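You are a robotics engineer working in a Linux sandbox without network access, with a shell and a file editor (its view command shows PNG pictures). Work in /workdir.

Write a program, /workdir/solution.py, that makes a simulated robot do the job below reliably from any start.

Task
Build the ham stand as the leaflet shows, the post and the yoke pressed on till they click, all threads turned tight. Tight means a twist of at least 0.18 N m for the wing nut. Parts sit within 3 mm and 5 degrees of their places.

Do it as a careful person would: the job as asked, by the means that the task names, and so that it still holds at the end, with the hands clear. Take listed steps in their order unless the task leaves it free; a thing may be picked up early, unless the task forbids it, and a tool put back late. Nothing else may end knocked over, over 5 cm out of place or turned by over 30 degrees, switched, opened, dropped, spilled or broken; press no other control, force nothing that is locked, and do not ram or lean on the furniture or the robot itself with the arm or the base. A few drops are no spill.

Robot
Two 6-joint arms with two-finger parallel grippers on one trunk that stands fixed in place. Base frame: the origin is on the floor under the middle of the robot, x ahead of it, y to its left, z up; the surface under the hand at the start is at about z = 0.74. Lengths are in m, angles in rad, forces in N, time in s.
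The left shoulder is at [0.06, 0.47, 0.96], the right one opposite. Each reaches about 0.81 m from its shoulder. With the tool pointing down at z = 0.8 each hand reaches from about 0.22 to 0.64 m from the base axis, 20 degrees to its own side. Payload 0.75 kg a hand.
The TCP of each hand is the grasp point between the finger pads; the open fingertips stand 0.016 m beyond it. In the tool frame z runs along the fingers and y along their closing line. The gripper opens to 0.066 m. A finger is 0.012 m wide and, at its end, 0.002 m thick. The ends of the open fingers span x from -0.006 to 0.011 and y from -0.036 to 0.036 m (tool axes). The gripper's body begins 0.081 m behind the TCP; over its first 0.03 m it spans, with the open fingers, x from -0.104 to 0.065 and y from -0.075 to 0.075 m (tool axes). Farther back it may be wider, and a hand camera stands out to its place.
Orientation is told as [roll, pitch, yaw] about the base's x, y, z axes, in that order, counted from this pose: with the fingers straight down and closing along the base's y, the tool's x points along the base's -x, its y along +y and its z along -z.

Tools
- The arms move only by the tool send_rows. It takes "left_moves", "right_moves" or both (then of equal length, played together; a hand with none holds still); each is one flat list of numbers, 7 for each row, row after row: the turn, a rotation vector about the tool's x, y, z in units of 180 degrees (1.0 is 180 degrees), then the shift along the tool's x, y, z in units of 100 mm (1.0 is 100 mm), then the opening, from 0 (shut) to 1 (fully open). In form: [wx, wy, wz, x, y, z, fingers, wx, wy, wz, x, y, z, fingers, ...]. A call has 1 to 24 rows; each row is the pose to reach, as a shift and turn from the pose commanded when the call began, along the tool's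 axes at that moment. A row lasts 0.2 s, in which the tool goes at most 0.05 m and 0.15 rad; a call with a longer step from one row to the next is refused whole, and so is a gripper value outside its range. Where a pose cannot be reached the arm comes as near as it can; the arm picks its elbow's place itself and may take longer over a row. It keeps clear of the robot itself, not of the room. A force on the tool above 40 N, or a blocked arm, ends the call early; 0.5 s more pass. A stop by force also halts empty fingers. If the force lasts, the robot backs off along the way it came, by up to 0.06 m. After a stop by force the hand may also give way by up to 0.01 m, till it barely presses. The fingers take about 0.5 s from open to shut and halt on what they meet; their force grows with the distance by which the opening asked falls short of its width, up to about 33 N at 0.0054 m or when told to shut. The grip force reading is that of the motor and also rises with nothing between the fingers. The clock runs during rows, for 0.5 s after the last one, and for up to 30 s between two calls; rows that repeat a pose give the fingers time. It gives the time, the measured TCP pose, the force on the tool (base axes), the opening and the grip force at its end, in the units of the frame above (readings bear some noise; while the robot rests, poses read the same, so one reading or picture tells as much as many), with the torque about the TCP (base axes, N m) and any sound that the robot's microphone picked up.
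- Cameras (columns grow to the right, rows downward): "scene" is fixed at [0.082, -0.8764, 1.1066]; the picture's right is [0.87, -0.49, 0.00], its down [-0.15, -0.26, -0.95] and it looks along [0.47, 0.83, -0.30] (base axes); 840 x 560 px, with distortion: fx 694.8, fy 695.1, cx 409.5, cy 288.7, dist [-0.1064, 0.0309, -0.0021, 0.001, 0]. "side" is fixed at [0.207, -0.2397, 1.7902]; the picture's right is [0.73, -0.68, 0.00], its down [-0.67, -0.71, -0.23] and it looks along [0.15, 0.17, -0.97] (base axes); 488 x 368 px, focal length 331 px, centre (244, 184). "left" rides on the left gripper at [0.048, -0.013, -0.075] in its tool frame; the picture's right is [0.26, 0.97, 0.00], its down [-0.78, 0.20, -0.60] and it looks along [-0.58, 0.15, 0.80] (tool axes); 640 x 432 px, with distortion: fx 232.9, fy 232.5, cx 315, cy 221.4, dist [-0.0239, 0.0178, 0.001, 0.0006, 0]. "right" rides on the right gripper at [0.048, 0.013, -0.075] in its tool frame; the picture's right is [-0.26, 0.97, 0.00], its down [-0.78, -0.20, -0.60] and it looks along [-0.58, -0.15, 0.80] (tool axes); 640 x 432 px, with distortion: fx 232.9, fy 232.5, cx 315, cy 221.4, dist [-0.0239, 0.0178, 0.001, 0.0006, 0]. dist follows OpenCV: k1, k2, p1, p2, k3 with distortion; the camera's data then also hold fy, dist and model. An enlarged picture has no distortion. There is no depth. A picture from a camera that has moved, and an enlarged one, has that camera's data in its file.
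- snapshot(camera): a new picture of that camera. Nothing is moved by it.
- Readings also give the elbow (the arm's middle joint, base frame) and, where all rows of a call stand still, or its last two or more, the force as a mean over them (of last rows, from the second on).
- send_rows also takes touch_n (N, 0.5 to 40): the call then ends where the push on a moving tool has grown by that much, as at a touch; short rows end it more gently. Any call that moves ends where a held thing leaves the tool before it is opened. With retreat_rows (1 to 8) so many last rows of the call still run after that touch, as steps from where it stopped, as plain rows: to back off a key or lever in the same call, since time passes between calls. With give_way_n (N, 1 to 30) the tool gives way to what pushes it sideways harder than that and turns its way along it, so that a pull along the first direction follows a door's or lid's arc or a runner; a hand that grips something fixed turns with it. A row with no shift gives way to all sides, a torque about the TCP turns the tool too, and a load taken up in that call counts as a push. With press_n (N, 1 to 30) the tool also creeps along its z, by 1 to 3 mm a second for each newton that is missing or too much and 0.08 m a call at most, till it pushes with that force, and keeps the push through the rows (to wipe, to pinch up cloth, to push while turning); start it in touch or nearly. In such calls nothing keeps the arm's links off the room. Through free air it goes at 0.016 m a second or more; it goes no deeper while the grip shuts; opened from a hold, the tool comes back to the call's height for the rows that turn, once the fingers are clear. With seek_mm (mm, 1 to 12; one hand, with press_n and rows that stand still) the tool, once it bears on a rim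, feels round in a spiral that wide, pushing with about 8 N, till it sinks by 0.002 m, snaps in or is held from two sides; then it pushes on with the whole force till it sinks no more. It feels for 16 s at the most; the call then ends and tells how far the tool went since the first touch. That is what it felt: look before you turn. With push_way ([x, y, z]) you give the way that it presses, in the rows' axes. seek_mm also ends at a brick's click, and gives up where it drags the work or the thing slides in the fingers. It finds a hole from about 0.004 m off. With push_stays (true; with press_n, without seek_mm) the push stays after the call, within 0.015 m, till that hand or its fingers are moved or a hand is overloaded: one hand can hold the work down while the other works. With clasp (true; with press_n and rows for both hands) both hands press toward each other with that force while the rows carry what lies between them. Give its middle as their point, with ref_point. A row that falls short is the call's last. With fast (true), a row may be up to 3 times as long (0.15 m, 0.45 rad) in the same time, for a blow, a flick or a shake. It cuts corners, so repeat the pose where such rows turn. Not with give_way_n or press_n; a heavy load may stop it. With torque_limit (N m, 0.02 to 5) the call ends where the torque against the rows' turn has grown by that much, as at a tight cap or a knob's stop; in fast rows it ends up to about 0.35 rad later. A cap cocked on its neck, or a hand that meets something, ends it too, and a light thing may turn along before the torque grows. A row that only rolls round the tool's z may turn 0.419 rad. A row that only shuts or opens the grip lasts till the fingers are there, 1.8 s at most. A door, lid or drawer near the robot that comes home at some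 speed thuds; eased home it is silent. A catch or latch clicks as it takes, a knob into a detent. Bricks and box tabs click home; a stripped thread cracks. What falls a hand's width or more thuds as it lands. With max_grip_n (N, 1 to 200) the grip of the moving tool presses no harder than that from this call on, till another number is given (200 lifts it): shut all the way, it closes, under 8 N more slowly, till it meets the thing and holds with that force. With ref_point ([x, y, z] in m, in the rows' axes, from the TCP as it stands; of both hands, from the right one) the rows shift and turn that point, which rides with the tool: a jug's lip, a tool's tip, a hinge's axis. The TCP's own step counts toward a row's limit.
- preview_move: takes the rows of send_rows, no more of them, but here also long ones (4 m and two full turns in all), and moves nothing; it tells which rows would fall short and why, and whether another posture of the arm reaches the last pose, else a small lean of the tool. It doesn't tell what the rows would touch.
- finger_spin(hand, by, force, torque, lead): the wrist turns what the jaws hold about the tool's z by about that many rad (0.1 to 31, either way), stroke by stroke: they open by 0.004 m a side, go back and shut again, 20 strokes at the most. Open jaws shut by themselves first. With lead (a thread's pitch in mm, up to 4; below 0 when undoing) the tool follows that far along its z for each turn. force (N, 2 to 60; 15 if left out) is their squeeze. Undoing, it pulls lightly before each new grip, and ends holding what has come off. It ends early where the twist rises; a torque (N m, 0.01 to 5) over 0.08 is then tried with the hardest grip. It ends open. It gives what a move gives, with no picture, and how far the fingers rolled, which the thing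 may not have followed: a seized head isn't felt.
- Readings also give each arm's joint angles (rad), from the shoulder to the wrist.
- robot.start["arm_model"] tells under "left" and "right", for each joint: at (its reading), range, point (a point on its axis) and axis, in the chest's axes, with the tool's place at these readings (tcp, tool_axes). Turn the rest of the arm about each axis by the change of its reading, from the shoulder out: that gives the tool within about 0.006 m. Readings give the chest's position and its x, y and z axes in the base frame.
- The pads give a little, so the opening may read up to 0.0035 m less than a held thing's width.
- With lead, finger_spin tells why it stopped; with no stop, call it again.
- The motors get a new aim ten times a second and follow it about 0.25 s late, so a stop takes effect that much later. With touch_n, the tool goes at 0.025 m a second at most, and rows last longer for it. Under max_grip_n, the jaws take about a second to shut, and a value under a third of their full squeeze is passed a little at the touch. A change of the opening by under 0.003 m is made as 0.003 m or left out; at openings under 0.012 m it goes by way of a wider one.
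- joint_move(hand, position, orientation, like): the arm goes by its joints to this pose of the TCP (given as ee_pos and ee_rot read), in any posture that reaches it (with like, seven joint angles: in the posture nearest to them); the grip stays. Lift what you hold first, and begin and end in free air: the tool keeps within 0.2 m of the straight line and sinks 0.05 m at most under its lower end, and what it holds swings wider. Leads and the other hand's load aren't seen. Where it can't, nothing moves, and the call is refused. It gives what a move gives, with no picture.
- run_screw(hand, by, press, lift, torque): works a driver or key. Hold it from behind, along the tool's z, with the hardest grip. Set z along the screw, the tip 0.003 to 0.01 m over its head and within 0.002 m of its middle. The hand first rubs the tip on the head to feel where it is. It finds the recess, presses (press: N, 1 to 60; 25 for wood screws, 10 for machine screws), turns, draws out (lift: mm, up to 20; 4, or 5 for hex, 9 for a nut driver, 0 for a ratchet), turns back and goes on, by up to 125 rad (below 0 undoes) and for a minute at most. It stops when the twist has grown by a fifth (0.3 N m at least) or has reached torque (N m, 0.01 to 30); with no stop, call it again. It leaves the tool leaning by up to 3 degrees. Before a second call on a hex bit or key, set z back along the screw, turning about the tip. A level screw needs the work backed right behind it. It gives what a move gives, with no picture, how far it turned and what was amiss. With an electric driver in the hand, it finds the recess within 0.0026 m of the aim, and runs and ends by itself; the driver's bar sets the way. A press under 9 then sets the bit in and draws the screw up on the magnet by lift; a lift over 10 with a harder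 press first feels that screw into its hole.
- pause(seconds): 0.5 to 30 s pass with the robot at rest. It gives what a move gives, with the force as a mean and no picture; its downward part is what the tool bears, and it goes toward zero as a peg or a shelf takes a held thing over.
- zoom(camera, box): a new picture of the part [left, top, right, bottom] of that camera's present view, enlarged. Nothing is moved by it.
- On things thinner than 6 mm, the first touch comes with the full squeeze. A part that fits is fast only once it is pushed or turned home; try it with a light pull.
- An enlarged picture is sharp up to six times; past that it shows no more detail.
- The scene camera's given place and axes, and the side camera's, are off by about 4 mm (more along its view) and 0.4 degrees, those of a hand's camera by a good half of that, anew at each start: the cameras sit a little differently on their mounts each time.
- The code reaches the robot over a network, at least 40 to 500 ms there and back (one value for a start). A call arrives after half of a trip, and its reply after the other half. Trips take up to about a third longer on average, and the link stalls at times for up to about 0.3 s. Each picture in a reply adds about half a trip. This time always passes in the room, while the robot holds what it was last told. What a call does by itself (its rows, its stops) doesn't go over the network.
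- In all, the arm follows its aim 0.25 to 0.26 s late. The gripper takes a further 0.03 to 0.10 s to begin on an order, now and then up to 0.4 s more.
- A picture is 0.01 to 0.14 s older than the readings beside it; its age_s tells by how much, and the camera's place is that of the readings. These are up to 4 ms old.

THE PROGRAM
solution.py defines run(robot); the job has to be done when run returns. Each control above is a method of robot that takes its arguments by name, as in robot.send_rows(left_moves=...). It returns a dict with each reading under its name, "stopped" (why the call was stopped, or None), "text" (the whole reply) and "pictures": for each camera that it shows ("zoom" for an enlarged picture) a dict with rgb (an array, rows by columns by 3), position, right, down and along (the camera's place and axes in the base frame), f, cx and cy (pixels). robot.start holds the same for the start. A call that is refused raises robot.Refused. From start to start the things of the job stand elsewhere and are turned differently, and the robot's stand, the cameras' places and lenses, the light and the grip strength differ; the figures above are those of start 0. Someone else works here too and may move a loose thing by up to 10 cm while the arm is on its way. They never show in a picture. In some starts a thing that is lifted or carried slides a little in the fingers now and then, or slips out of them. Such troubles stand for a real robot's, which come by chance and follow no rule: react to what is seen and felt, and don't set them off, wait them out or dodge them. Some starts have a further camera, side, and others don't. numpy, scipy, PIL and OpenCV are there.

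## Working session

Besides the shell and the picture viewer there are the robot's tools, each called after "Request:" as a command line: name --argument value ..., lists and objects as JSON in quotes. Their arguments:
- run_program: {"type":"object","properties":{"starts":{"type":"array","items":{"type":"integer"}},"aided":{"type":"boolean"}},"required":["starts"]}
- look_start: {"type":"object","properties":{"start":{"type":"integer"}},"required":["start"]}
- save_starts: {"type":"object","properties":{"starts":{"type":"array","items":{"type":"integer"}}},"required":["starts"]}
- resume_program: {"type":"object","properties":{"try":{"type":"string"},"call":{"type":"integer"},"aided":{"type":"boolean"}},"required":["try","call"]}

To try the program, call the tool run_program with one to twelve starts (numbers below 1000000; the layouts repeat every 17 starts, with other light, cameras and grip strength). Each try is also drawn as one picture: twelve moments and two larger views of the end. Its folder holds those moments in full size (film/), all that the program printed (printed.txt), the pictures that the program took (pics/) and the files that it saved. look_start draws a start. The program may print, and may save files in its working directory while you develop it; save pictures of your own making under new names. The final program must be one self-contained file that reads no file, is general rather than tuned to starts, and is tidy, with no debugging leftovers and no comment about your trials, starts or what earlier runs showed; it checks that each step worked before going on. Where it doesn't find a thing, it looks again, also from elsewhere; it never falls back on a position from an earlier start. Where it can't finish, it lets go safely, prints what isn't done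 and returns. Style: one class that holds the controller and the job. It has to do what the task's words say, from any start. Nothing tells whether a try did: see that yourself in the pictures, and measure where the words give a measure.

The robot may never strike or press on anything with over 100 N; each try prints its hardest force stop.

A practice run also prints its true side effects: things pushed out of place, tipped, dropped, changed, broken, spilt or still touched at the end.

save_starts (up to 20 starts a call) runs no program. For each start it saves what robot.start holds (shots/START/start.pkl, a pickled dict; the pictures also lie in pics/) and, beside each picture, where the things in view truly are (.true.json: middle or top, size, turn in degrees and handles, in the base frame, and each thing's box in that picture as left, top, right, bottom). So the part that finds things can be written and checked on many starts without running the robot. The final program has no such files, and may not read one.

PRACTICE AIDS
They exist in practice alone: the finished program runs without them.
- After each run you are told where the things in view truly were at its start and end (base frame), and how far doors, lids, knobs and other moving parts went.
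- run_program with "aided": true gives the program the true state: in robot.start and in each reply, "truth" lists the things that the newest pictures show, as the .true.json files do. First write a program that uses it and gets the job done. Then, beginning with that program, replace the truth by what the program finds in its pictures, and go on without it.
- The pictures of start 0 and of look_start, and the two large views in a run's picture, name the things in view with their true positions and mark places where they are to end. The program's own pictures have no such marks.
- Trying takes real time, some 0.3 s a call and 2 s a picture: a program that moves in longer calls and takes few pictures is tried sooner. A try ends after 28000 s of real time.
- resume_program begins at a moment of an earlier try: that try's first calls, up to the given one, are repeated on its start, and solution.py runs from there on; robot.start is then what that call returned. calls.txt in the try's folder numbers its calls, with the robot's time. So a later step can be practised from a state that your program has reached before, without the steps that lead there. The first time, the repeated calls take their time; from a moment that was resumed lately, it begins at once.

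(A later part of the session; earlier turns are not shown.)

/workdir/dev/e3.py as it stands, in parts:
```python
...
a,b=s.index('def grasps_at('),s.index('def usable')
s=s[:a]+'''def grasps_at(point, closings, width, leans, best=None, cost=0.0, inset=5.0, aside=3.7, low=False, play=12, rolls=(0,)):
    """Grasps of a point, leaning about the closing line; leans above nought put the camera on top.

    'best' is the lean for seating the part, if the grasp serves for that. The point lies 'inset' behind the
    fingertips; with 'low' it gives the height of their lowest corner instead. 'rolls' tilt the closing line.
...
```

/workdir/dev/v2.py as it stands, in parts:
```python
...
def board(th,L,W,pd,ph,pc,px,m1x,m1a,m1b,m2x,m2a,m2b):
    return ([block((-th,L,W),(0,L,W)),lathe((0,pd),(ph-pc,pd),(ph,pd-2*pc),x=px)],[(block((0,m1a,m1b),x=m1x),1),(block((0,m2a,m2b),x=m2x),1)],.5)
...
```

View /workdir/runs/049_start227/film.png

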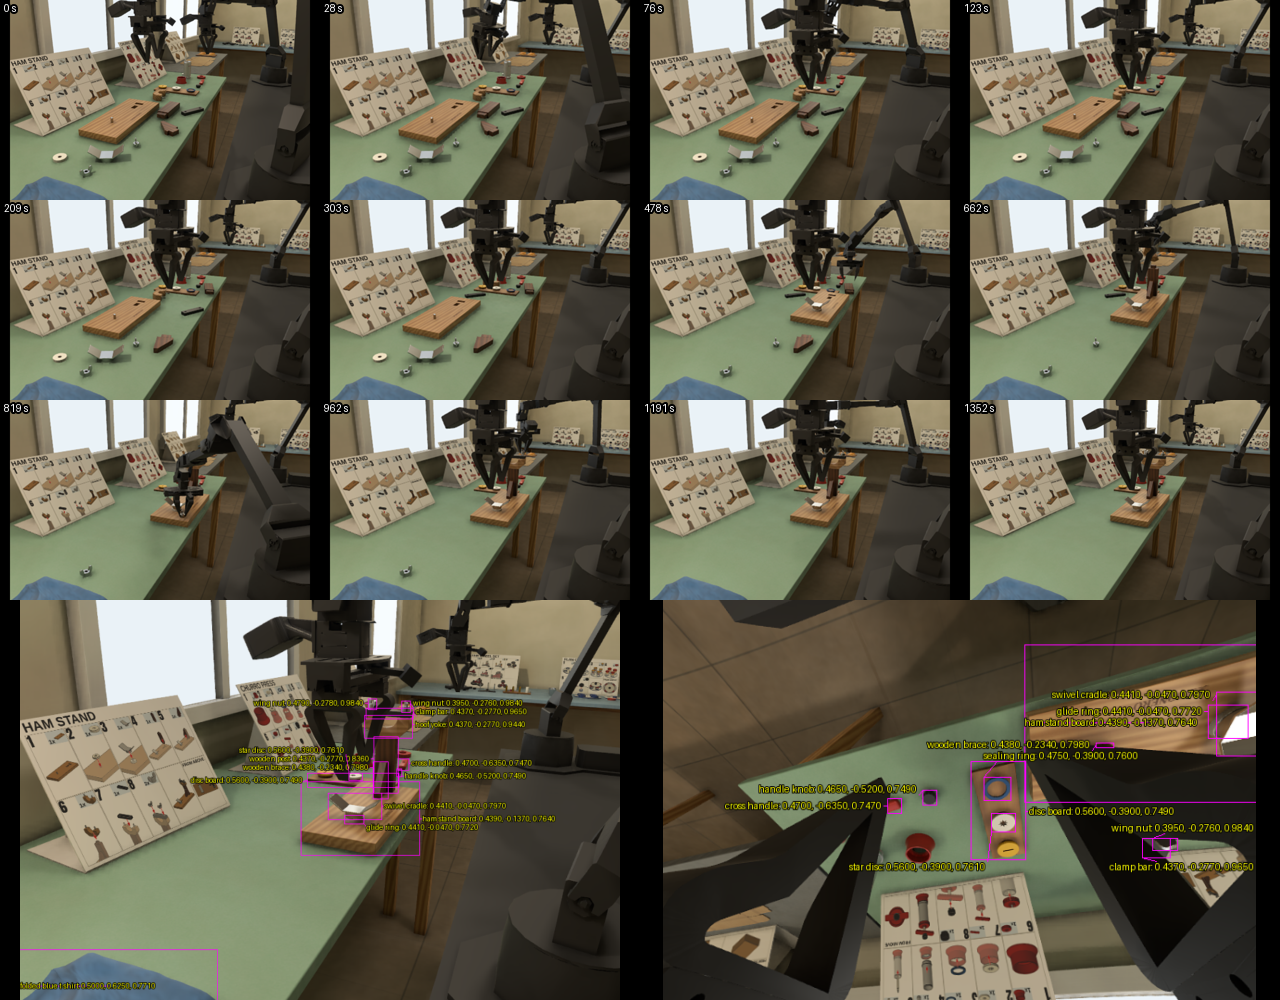

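```bash
cd /workdir; cat > dev/tol.py <<'E'
import numpy as np
# start: board(x,y,deg) ring cradle brace bar post yoke nut nut  (true end states as told by the run)
D={225:[(434,31,-114),(471,113),(469,114,-114),(394,-58,-113),(376,-97,-114),(377,-97,66),(377,-97,-114),(339,-80),(415,-114)],
226:[(411,17,-101),(429,105),(429,105,79),(393,-78,-101),(385,-120,-101),(385,-120,79),(385,-120,-101),(343,-112),(426,-129)],
227:[(439,-137,-91),(441,-47),(441,-47,-90),(438,-234,-91),(437,-277,-91),(437,-277,90),(437,-277,-91),(395,-276),(479,-278)],
228:[(430,-76,-85),(422,14),(423,14,94),(439,-173,-85),(441,-217,95),(442,-216,95),(442,-216,-85),(400,-220),(484,-212)],
229:[(420,-134,-99),(434,-45),(434,-46,81),(405,-230,-99),(400,-273,-99),(399,-272,81),(399,-272,-99),(441,-279),(358,-266)],
230:[(469,51,98),(481,-38),(481,-38,-82),(456,147,98),(449,189,-82),(450,189,-83),(450,189,-83),(491,194),(408,184)],
231:[(414,4,-96),(425,93),(424,94,-96),(403,-94,-97),(397,-135,83),(398,-136,-96),(398,-136,-96),(356,-131),(440,-140)],
232:[(411,15,-102),(430,103),(430,102,78),(391,-81,-102),(383,-123,-102),(382,-122,-102),(382,-122,-102),(341,-113),(423,-131)],
233:[(433,33,-112),(466,116),(466,116,68),(397,-57,-111),(380,-97,-112),(381,-97,-112),(381,-97,-112),(342,-81),(420,-113)],
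234:[(392,-7,-104),(415,80),(415,80,75),(368,-102,-104),(358,-143,-104),(357,-142,76),(357,-142,-104),(398,-153),(316,-132)],
235:[(413,0,-96),(422,89),(422,90,84),(403,-97,-96),(398,-140,-96),(398,-139,84),(398,-139,-96),(356,-135),(440,-144)],
236:[(377,37,-96),(386,126),(386,126,84),(367,-61,-96),(363,-103,85),(363,-103,-95),(363,-103,-96),(405,-107),(321,-98)]}
W=[(-90,0),(-90,0),(97.7,0),(140,0),(140,0),(140,0),(140,42),(140,42)]
for k,(b,*P) in D.items():
    a=np.radians(b[2]); R=np.array([[np.cos(a),np.sin(a)],[-np.sin(a),np.cos(a)]])
    e=[np.hypot(*(np.array([(q:=R@(np.array(p[:2])-b[:2]))[0],abs(q[1])])-w)) for p,w in zip(P,W)]
    print(k,'worst mm %.1f'%max(e),'worst deg',max(abs((p[2]-b[2]+90)%180-90) for p in P if len(p)>2))
E
python3 dev/tol.py; cat src/d_motion.py
```

```text
225 worst mm 1.8 worst deg 1
226 worst mm 1.1 worst deg 0
227 worst mm 1.0 worst deg 1
228 worst mm 1.9 worst deg 1
229 worst mm 2.0 worst deg 0
230 worst mm 1.5 worst deg 1
231 worst mm 2.4 worst deg 1
232 worst mm 1.5 worst deg 0
233 worst mm 0.8 worst deg 1
234 worst mm 1.5 worst deg 1
235 worst mm 0.8 worst deg 0
236 worst mm 1.0 worst deg 1

    # ------------------------------------------------------------ moving

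    def joints_at(self, arm, T):
        """The joint readings at which the tool truly is at T."""
        return joints_for(inv(self.pose(arm.parent)) @ T @ inv(arm.tool.T)) - arm.slip

    def lead(self, arm, q, way=0):
        """How far the command must lie ahead of joints that are to move a given way (-1, 0 or 1) to q."""
        torque = mechanics(q, self.load_of(arm))[1]
        return way * (STICTION + STICTION_UNDER_LOAD * abs(torque)) - SAG * torque

    def anchor(self, arm):
        """Makes the commanded pose known by commanding, in free air, the pose that the arm is in."""
        command = arm.q + self.lead(arm, arm.q)
        T = arm.shoulder @ tool_of(command)
        angles = Rotation.from_matrix((T @ DOWN)[:3, :3]).as_euler('xyz')
        self.note(self.robot.joint_move(hand=arm.name, position=T[:3, 3].tolist(), orientation=angles.tolist(),
                                        like=list(self.reply[arm.name + '_joint angles'])))
        arm.command = command

    def send(self, tracks, **options):
        """Plays joint commands, given for each arm as rows of six angles and an opening.

        Gives why it stopped early, if it did; the commanded pose is then only roughly known until it is anchored.
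        """
        dense = [[np.r_[arm.command, arm.opening]] for arm, _ in tracks]
        for goals in zip(*(rows for _, rows in tracks)):
            count = 1
            for rows, goal in zip(dense, goals):
                T = tool_of(np.linspace(rows[-1], goal, 7)[:, :6])
                steps = inv(T[:-1]) @ T[1:]
                turns = Rotation.from_matrix(steps[:, :3, :3]).magnitude()
                pace = 6 * max(norm(steps[:, :3, 3], axis=1).max() / 0.042, turns.max() / 0.125)
                count = max(count, int(pace / (3 if np.array_equal(rows[-1][:5], goal[:5]) else 1)) + 1)
            for rows, goal in zip(dense, goals):
                rows.extend(np.linspace(rows[-1], goal, count + 1)[1:])
        for first in range(1, len(dense[0]), 24):
            moves = {}
            for (arm, _), rows in zip(tracks, dense):
                rows = np.array(rows[first:first + 24])
                steps = inv(tool_of(arm.command)) @ tool_of(rows[:, :6])
                turns = Rotation.from_matrix(steps[:, :3, :3]).as_rotvec() / np.pi
                moves[arm.name + '_moves'] = np.c_[turns, 10 * steps[:, :3, 3], rows[:, 6].clip(0, 1)].ravel().tolist()
                arm.command, arm.opening = rows[-1, :6], rows[-1, 6]
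            if self.note(self.robot.send_rows(**moves, **options))['stopped']:
                for arm, _ in tracks:
                    arm.command = arm.q + self.lead(arm, arm.q)
                return self.reply['stopped']
            for arm, _ in tracks if 'out of reach' in self.reply['text'] else ():
                self.anchor(arm)
        return None

    def play(self, arm, commands):
        stopped = self.send([(arm, np.c_[commands, np.full(len(commands), arm.opening)])])
        if stopped:
            raise RuntimeError(f'a push was stopped: {stopped}')

    def follow(self, *paths, opening=None):
        """Leads arms through joint readings, ahead of sag and friction, and then relaxes them so they don't creep."""
        tracks = []
        for arm, path in paths:
            commands, q, way = [], arm.q, 0
            for goal in path:
                way = np.where(abs(goal - q) > 0.0004, np.sign(goal - q), way)
                commands += [] if commands else [q + self.lead(arm, q, way)]
                commands.append(goal + self.lead(arm, goal, way))
                q = goal
            commands += [commands[-1]] * 3 + [q + self.lead(arm, q)]
            tracks.append((arm, np.c_[commands, np.full(len(commands), arm.opening if opening is None else opening)]))
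        stopped = self.send(tracks)
        if stopped:
            raise RuntimeError(f'a move was stopped: {stopped}')

    def travel(self, arm, T, gap=None):
        """A move through free air that keeps clear of all things."""
        carried = apply(arm.held.T, PARTS[arm.held.name].skin) if arm.held else None
        path = self.way(arm, self.pose(arm.tool), T, gap or arm.gap, self.room(), carried)
        if path is None:
            raise RuntimeError(f'the {arm.name} arm finds no free way')
        self.follow((arm, path), opening=gap and gap / FULL_OPENING)

    def line(self, arm, T, step=0.015, whole=True):
        """Joint readings on the straight way to a pose; unless the 'whole' way is needed, as far as the arm gets."""
        here = self.pose(arm.tool)
        path = self.joints_at(arm, between(here, T, int(norm(offset(here, T)[:3]) / step) + 1))
        smooth = abs(np.diff(path, axis=0, prepend=[arm.q])).max(1) < 1.2
        sound = np.logical_and.accumulate(smooth & (path[:, 4] > LEAST_BEND))
        if whole and not sound.all():
            raise RuntimeError(f'the {arm.name} arm falls short')
        return path[sound] if sound[0] else arm.q[None]

    def glide(self, arm, T, step=0.015, whole=True):
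        self.follow((arm, self.line(arm, T, step, whole)))

    def lift(self, arm, height):
        self.glide(arm, raised(self.pose(arm.tool), height), whole=False)

    def leverage(self, arm, T, point, tolerances):
        """How the joints move a point that rides with the tool, and how far it is from its goal, in tolerances."""
        here = self.pose(arm.tool)
        weigh = carry_over(shift(here[:3, 3]), point) / tolerances[:, None]
        return weigh @ mechanics(arm.q + arm.slip)[0], weigh @ offset(here, T)

    def trim(self, arm, T, point, tolerances):
        """A short, exact move of a point, if worth it. As each joint that moves adds scatter, big ones may stay."""
        J, error = self.leverage(arm, T, point, tolerances)
        best, least = None, error @ error - 2
        for chosen in itertools.product((0, 1), repeat=3):
            A = J * (*chosen, 1, 1, 1)
            step = damped_inverse(A) @ error
            cost = norm(error - A @ step) ** 2 + norm(A * SCATTER) ** 2 / 2
            if cost < least and arm.q[4] + step[4] > LEAST_BEND:
                best, least = step, cost
        if best is not None:
            count = int(norm(offset(self.pose(arm.tool), T)[:3]) / 0.003) + 1
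            self.follow((arm, np.linspace(arm.q, arm.q + best, count + 1)[1:]))
        return best is not None

    def circle_down(self, arm, T, point):
        """Lowers a point by shoulder and wrist while the wrist makes it circle, so that chamfers can guide it."""
        J, error = self.leverage(arm, T, point, FINE)
        path = np.linspace(arm.q, arm.q + damped_inverse(J * (0, 1, 0, 1, 1, 1)) @ error, 21)
        left = np.arange(len(path))[::-1, None]
        circles = CIRCLING * np.minimum(1, left / 4) * np.c_[np.cos(left * np.pi / 2.5), np.sin(left * np.pi / 2.5)]
        sways = circles / FINE[:2] @ damped_inverse(J * (0, 0, 0, 1, 1, 1))[:, :2].T
        way = np.sign(path[-1] - arm.q) * (0, 1, 0, 0, 0, 0)
        rows = [q + self.lead(arm, q, way) + sway for q, sway in zip(path, sways)]
        self.play(arm, rows + rows[-1:] * 2 + [path[-1] + self.lead(arm, path[-1])])

    def push(self, arm, T, force, point, step=0.004):
        """Moves straight to a pose and bears down at a point, by commanding past it as far as the joints yield."""
        path = self.line(arm, T, step)
        J = carry_over(shift(T[:3, 3]), point) @ mechanics(path[-1])[0]
        give = np.linspace(0, force, int(force / 5) + 2)[1:, None] * (J[:3].T @ -UP) / STIFFNESS
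        way = np.sign(np.round((path[-1] - arm.q) / 0.002)).astype(int)
        rows = [q + self.lead(arm, q, way) for q in path]
        self.play(arm, rows + list(rows[-1] + give[[*range(len(give)), -1, -1]]))

    def press(self, arm, force, point):
        """Bears down at a point from where the arm has come to rest."""
        J = carry_over(shift(self.pose(arm.tool)[:3, 3]), point) @ mechanics(arm.q)[0]
        self.play(arm, [arm.q + self.lead(arm, arm.q) - force * (J[:3].T @ UP) / STIFFNESS] * 3)

    def roll(self, arm, angle, gap, **options):
        """Sets the fingers and then turns the last joint alone to an angle."""
        opening = gap / FULL_OPENING
        return self.send([(arm, [np.r_[arm.command, opening], np.r_[arm.command[:5], angle, opening]])], **options)

    def relax(self, arm):
        self.send([(arm, [np.r_[arm.q + self.lead(arm, arm.q), arm.opening]] * 2)])

    def set_fingers(self, arm, gap):
        self.send([(arm, [np.r_[arm.command, gap / FULL_OPENING]] * 2)])
```

```bash
cd /workdir; grep -n joint_move runs/049_start227/calls.txt | cut -d: -f2 | tr '\n' ';'; echo; ls runs/049_start227/pics | grep png | tr '\n' ' ' | tail -c 2200
```

```text
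1 1.6 s joint_move;2 2.5 s joint_move;400 773.7 s joint_move;401 774.6 s joint_move;470 896.9 s joint_move;471 897.8 s joint_move;480 909.1 s joint_move;481 910.0 s joint_move;580 1095.8 s joint_move;697 1324.3 s joint_move;
 266_zoom.png 269_zoom.png 274_zoom.png 279_zoom.png 281_zoom.png 283_zoom.png 286_zoom.png 289_zoom.png 290_zoom.png 291_zoom.png 293_zoom.png 296_zoom.png 299_zoom.png 302_zoom.png 305_zoom.png 313_zoom.png 315_zoom.png 317_zoom.png 319_zoom.png 322_zoom.png 326_zoom.png 327_left.png 333_zoom.png 338_zoom.png 341_zoom.png 343_zoom.png 346_zoom.png 350_zoom.png 351_zoom.png 352_zoom.png 354_zoom.png 356_zoom.png 358_zoom.png 362_zoom.png 365_zoom.png 369_zoom.png 372_zoom.png 374_zoom.png 376_zoom.png 379_zoom.png 383_zoom.png 384_zoom.png 385_zoom.png 387_zoom.png 389_zoom.png 392_zoom.png 394_zoom.png 396_zoom.png 399_zoom.png 402_zoom.png 406_zoom.png 412_zoom.png 414_zoom.png 416_zoom.png 418_zoom.png 421_zoom.png 423_zoom.png 424_zoom.png 425_zoom.png 427_zoom.png 430_zoom.png 432_zoom.png 435_zoom.png 438_zoom.png 442_zoom.png 446_zoom.png 449_left.png 450_left.png 451_zoom.png 455_left.png 456_zoom.png 458_zoom.png 460_zoom.png 462_zoom.png 464_zoom.png 467_zoom.png 469_zoom.png 470_left.png 477_zoom.png 481_zoom.png 483_zoom.png 485_zoom.png 487_zoom.png 490_zoom.png 492_zoom.png 493_right.png 500_zoom.png 502_zoom.png 504_zoom.png 506_zoom.png 509_zoom.png 511_zoom.png 512_zoom.png 513_zoom.png 515_zoom.png 517_zoom.png 524_zoom.png 525_zoom.png 526_zoom.png 527_zoom.png 529_zoom.png 535_zoom.png 536_right.png 542_zoom.png 544_zoom.png 546_zoom.png 548_zoom.png 550_zoom.png 553_zoom.png 555_zoom.png 556_zoom.png 557_zoom.png 559_zoom.png 561_zoom.png 564_zoom.png 567_zoom.png 573_zoom.png 575_zoom.png 577_zoom.png 581_zoom.png 585_zoom.png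 589_zoom.png 594_zoom.png 598_zoom.png 603_zoom.png 607_zoom.png 611_zoom.png 615_zoom.png 620_zoom.png 625_zoom.png 636_zoom.png 637_zoom.png 641_zoom.png 643_zoom.png 645_zoom.png 648_zoom.png 652_zoom.png 653_left.png 659_zoom.png 663_zoom.png 665_zoom.png 667_zoom.png 670_zoom.png 673_zoom.png 674_zoom.png 675_zoom.png 677_zoom.png 679_zoom.png 681_zoom.png 685_zoom.png 691_zoom.png 693_zoom.png 695_zoom.png 697_zoom.png 701_zoom.png 705_zoom.png 709_zoom.png 714_zoom.png 719_zoom.png 723_zoom.png 727_zoom.png 732_zoom.png 736_zoom.png 740_zoom.png 744_zoom.png 757_zoom.png 758_zoom.png 761_zoom.png 764_zoom.png 
```

```bash
cd /workdir; sed -n 452,484p runs/049_start227/calls.txt | tr '\n' ';'; python3 - <<'E'
import cv2,numpy as np
ims=[]
for k in (504,506,509,511,512,513,515,517,524,525,526,527):
    im=cv2.resize(cv2.imread(f'runs/049_start227/pics/{k}_zoom.png'),(400,270)); im=((im/255.)**.7*255).astype(np.uint8); cv2.putText(im,str(k),(3,14),0,.5,(0,255,255),1); ims.append(im)
cv2.imwrite('pics/a.png',np.vstack([np.hstack(ims[k:k+4]) for k in range(0,12,4)]))
E
```

```text
452 869.9 s zoom;453 872.4 s send_rows;454 872.6 s zoom;455 875.2 s send_rows;456 875.4 s zoom;457 876.8 s send_rows;458 879.1 s send_rows;459 879.3 s zoom;460 884.1 s send_rows;461 884.2 s zoom;462 884.5 s zoom;463 885.1 s zoom;464 887.8 s send_rows;465 888.0 s zoom;466 890.4 s send_rows;467 890.6 s zoom;468 892.7 s send_rows;469 896.0 s send_rows;470 896.9 s joint_move;471 897.8 s joint_move;472 900.0 s send_rows;473 903.6 s send_rows;474 903.7 s zoom;475 904.1 s zoom;476 904.5 s zoom;477 905.0 s zoom;478 907.8 s send_rows;479 907.9 s zoom;480 909.1 s joint_move;481 910.0 s joint_move;482 912.3 s send_rows;483 917.9 s send_rows;484 918.1 s zoom;
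```

View /workdir/pics/a.png

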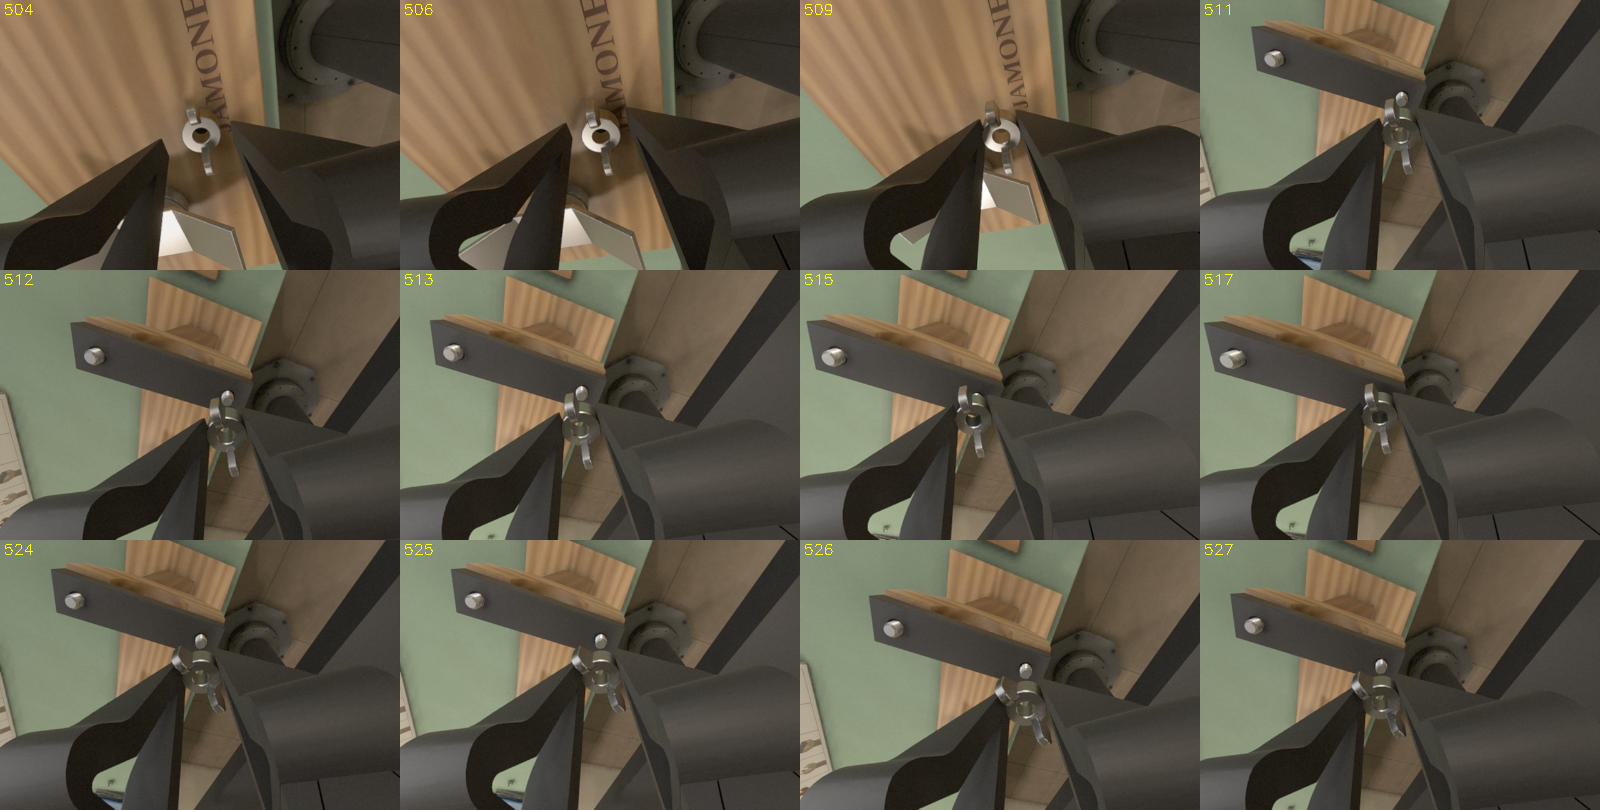

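```bash
cd /workdir; cat > dev/ends.py <<'E'
import sys,glob,cv2,numpy as np
ims=[]
for d in sorted(glob.glob(f'/workdir/runs/{sys.argv[1]}_start*')):
    im=cv2.imread(sorted(glob.glob(d+'/film/*.png'))[-1]); im=cv2.resize(im,(420,280),interpolation=cv2.INTER_AREA)
    cv2.putText(im,d[-3:],(3,18),0,.6,(0,0,255),2); ims.append(im)
ims+=[0*ims[0]]*(-len(ims)%4)
cv2.imwrite('/workdir/pics/a.png',np.vstack([np.hstack(ims[k:k+4]) for k in range(0,len(ims),4)]))
E
python3 dev/ends.py 049
```

```text
(no output)
```

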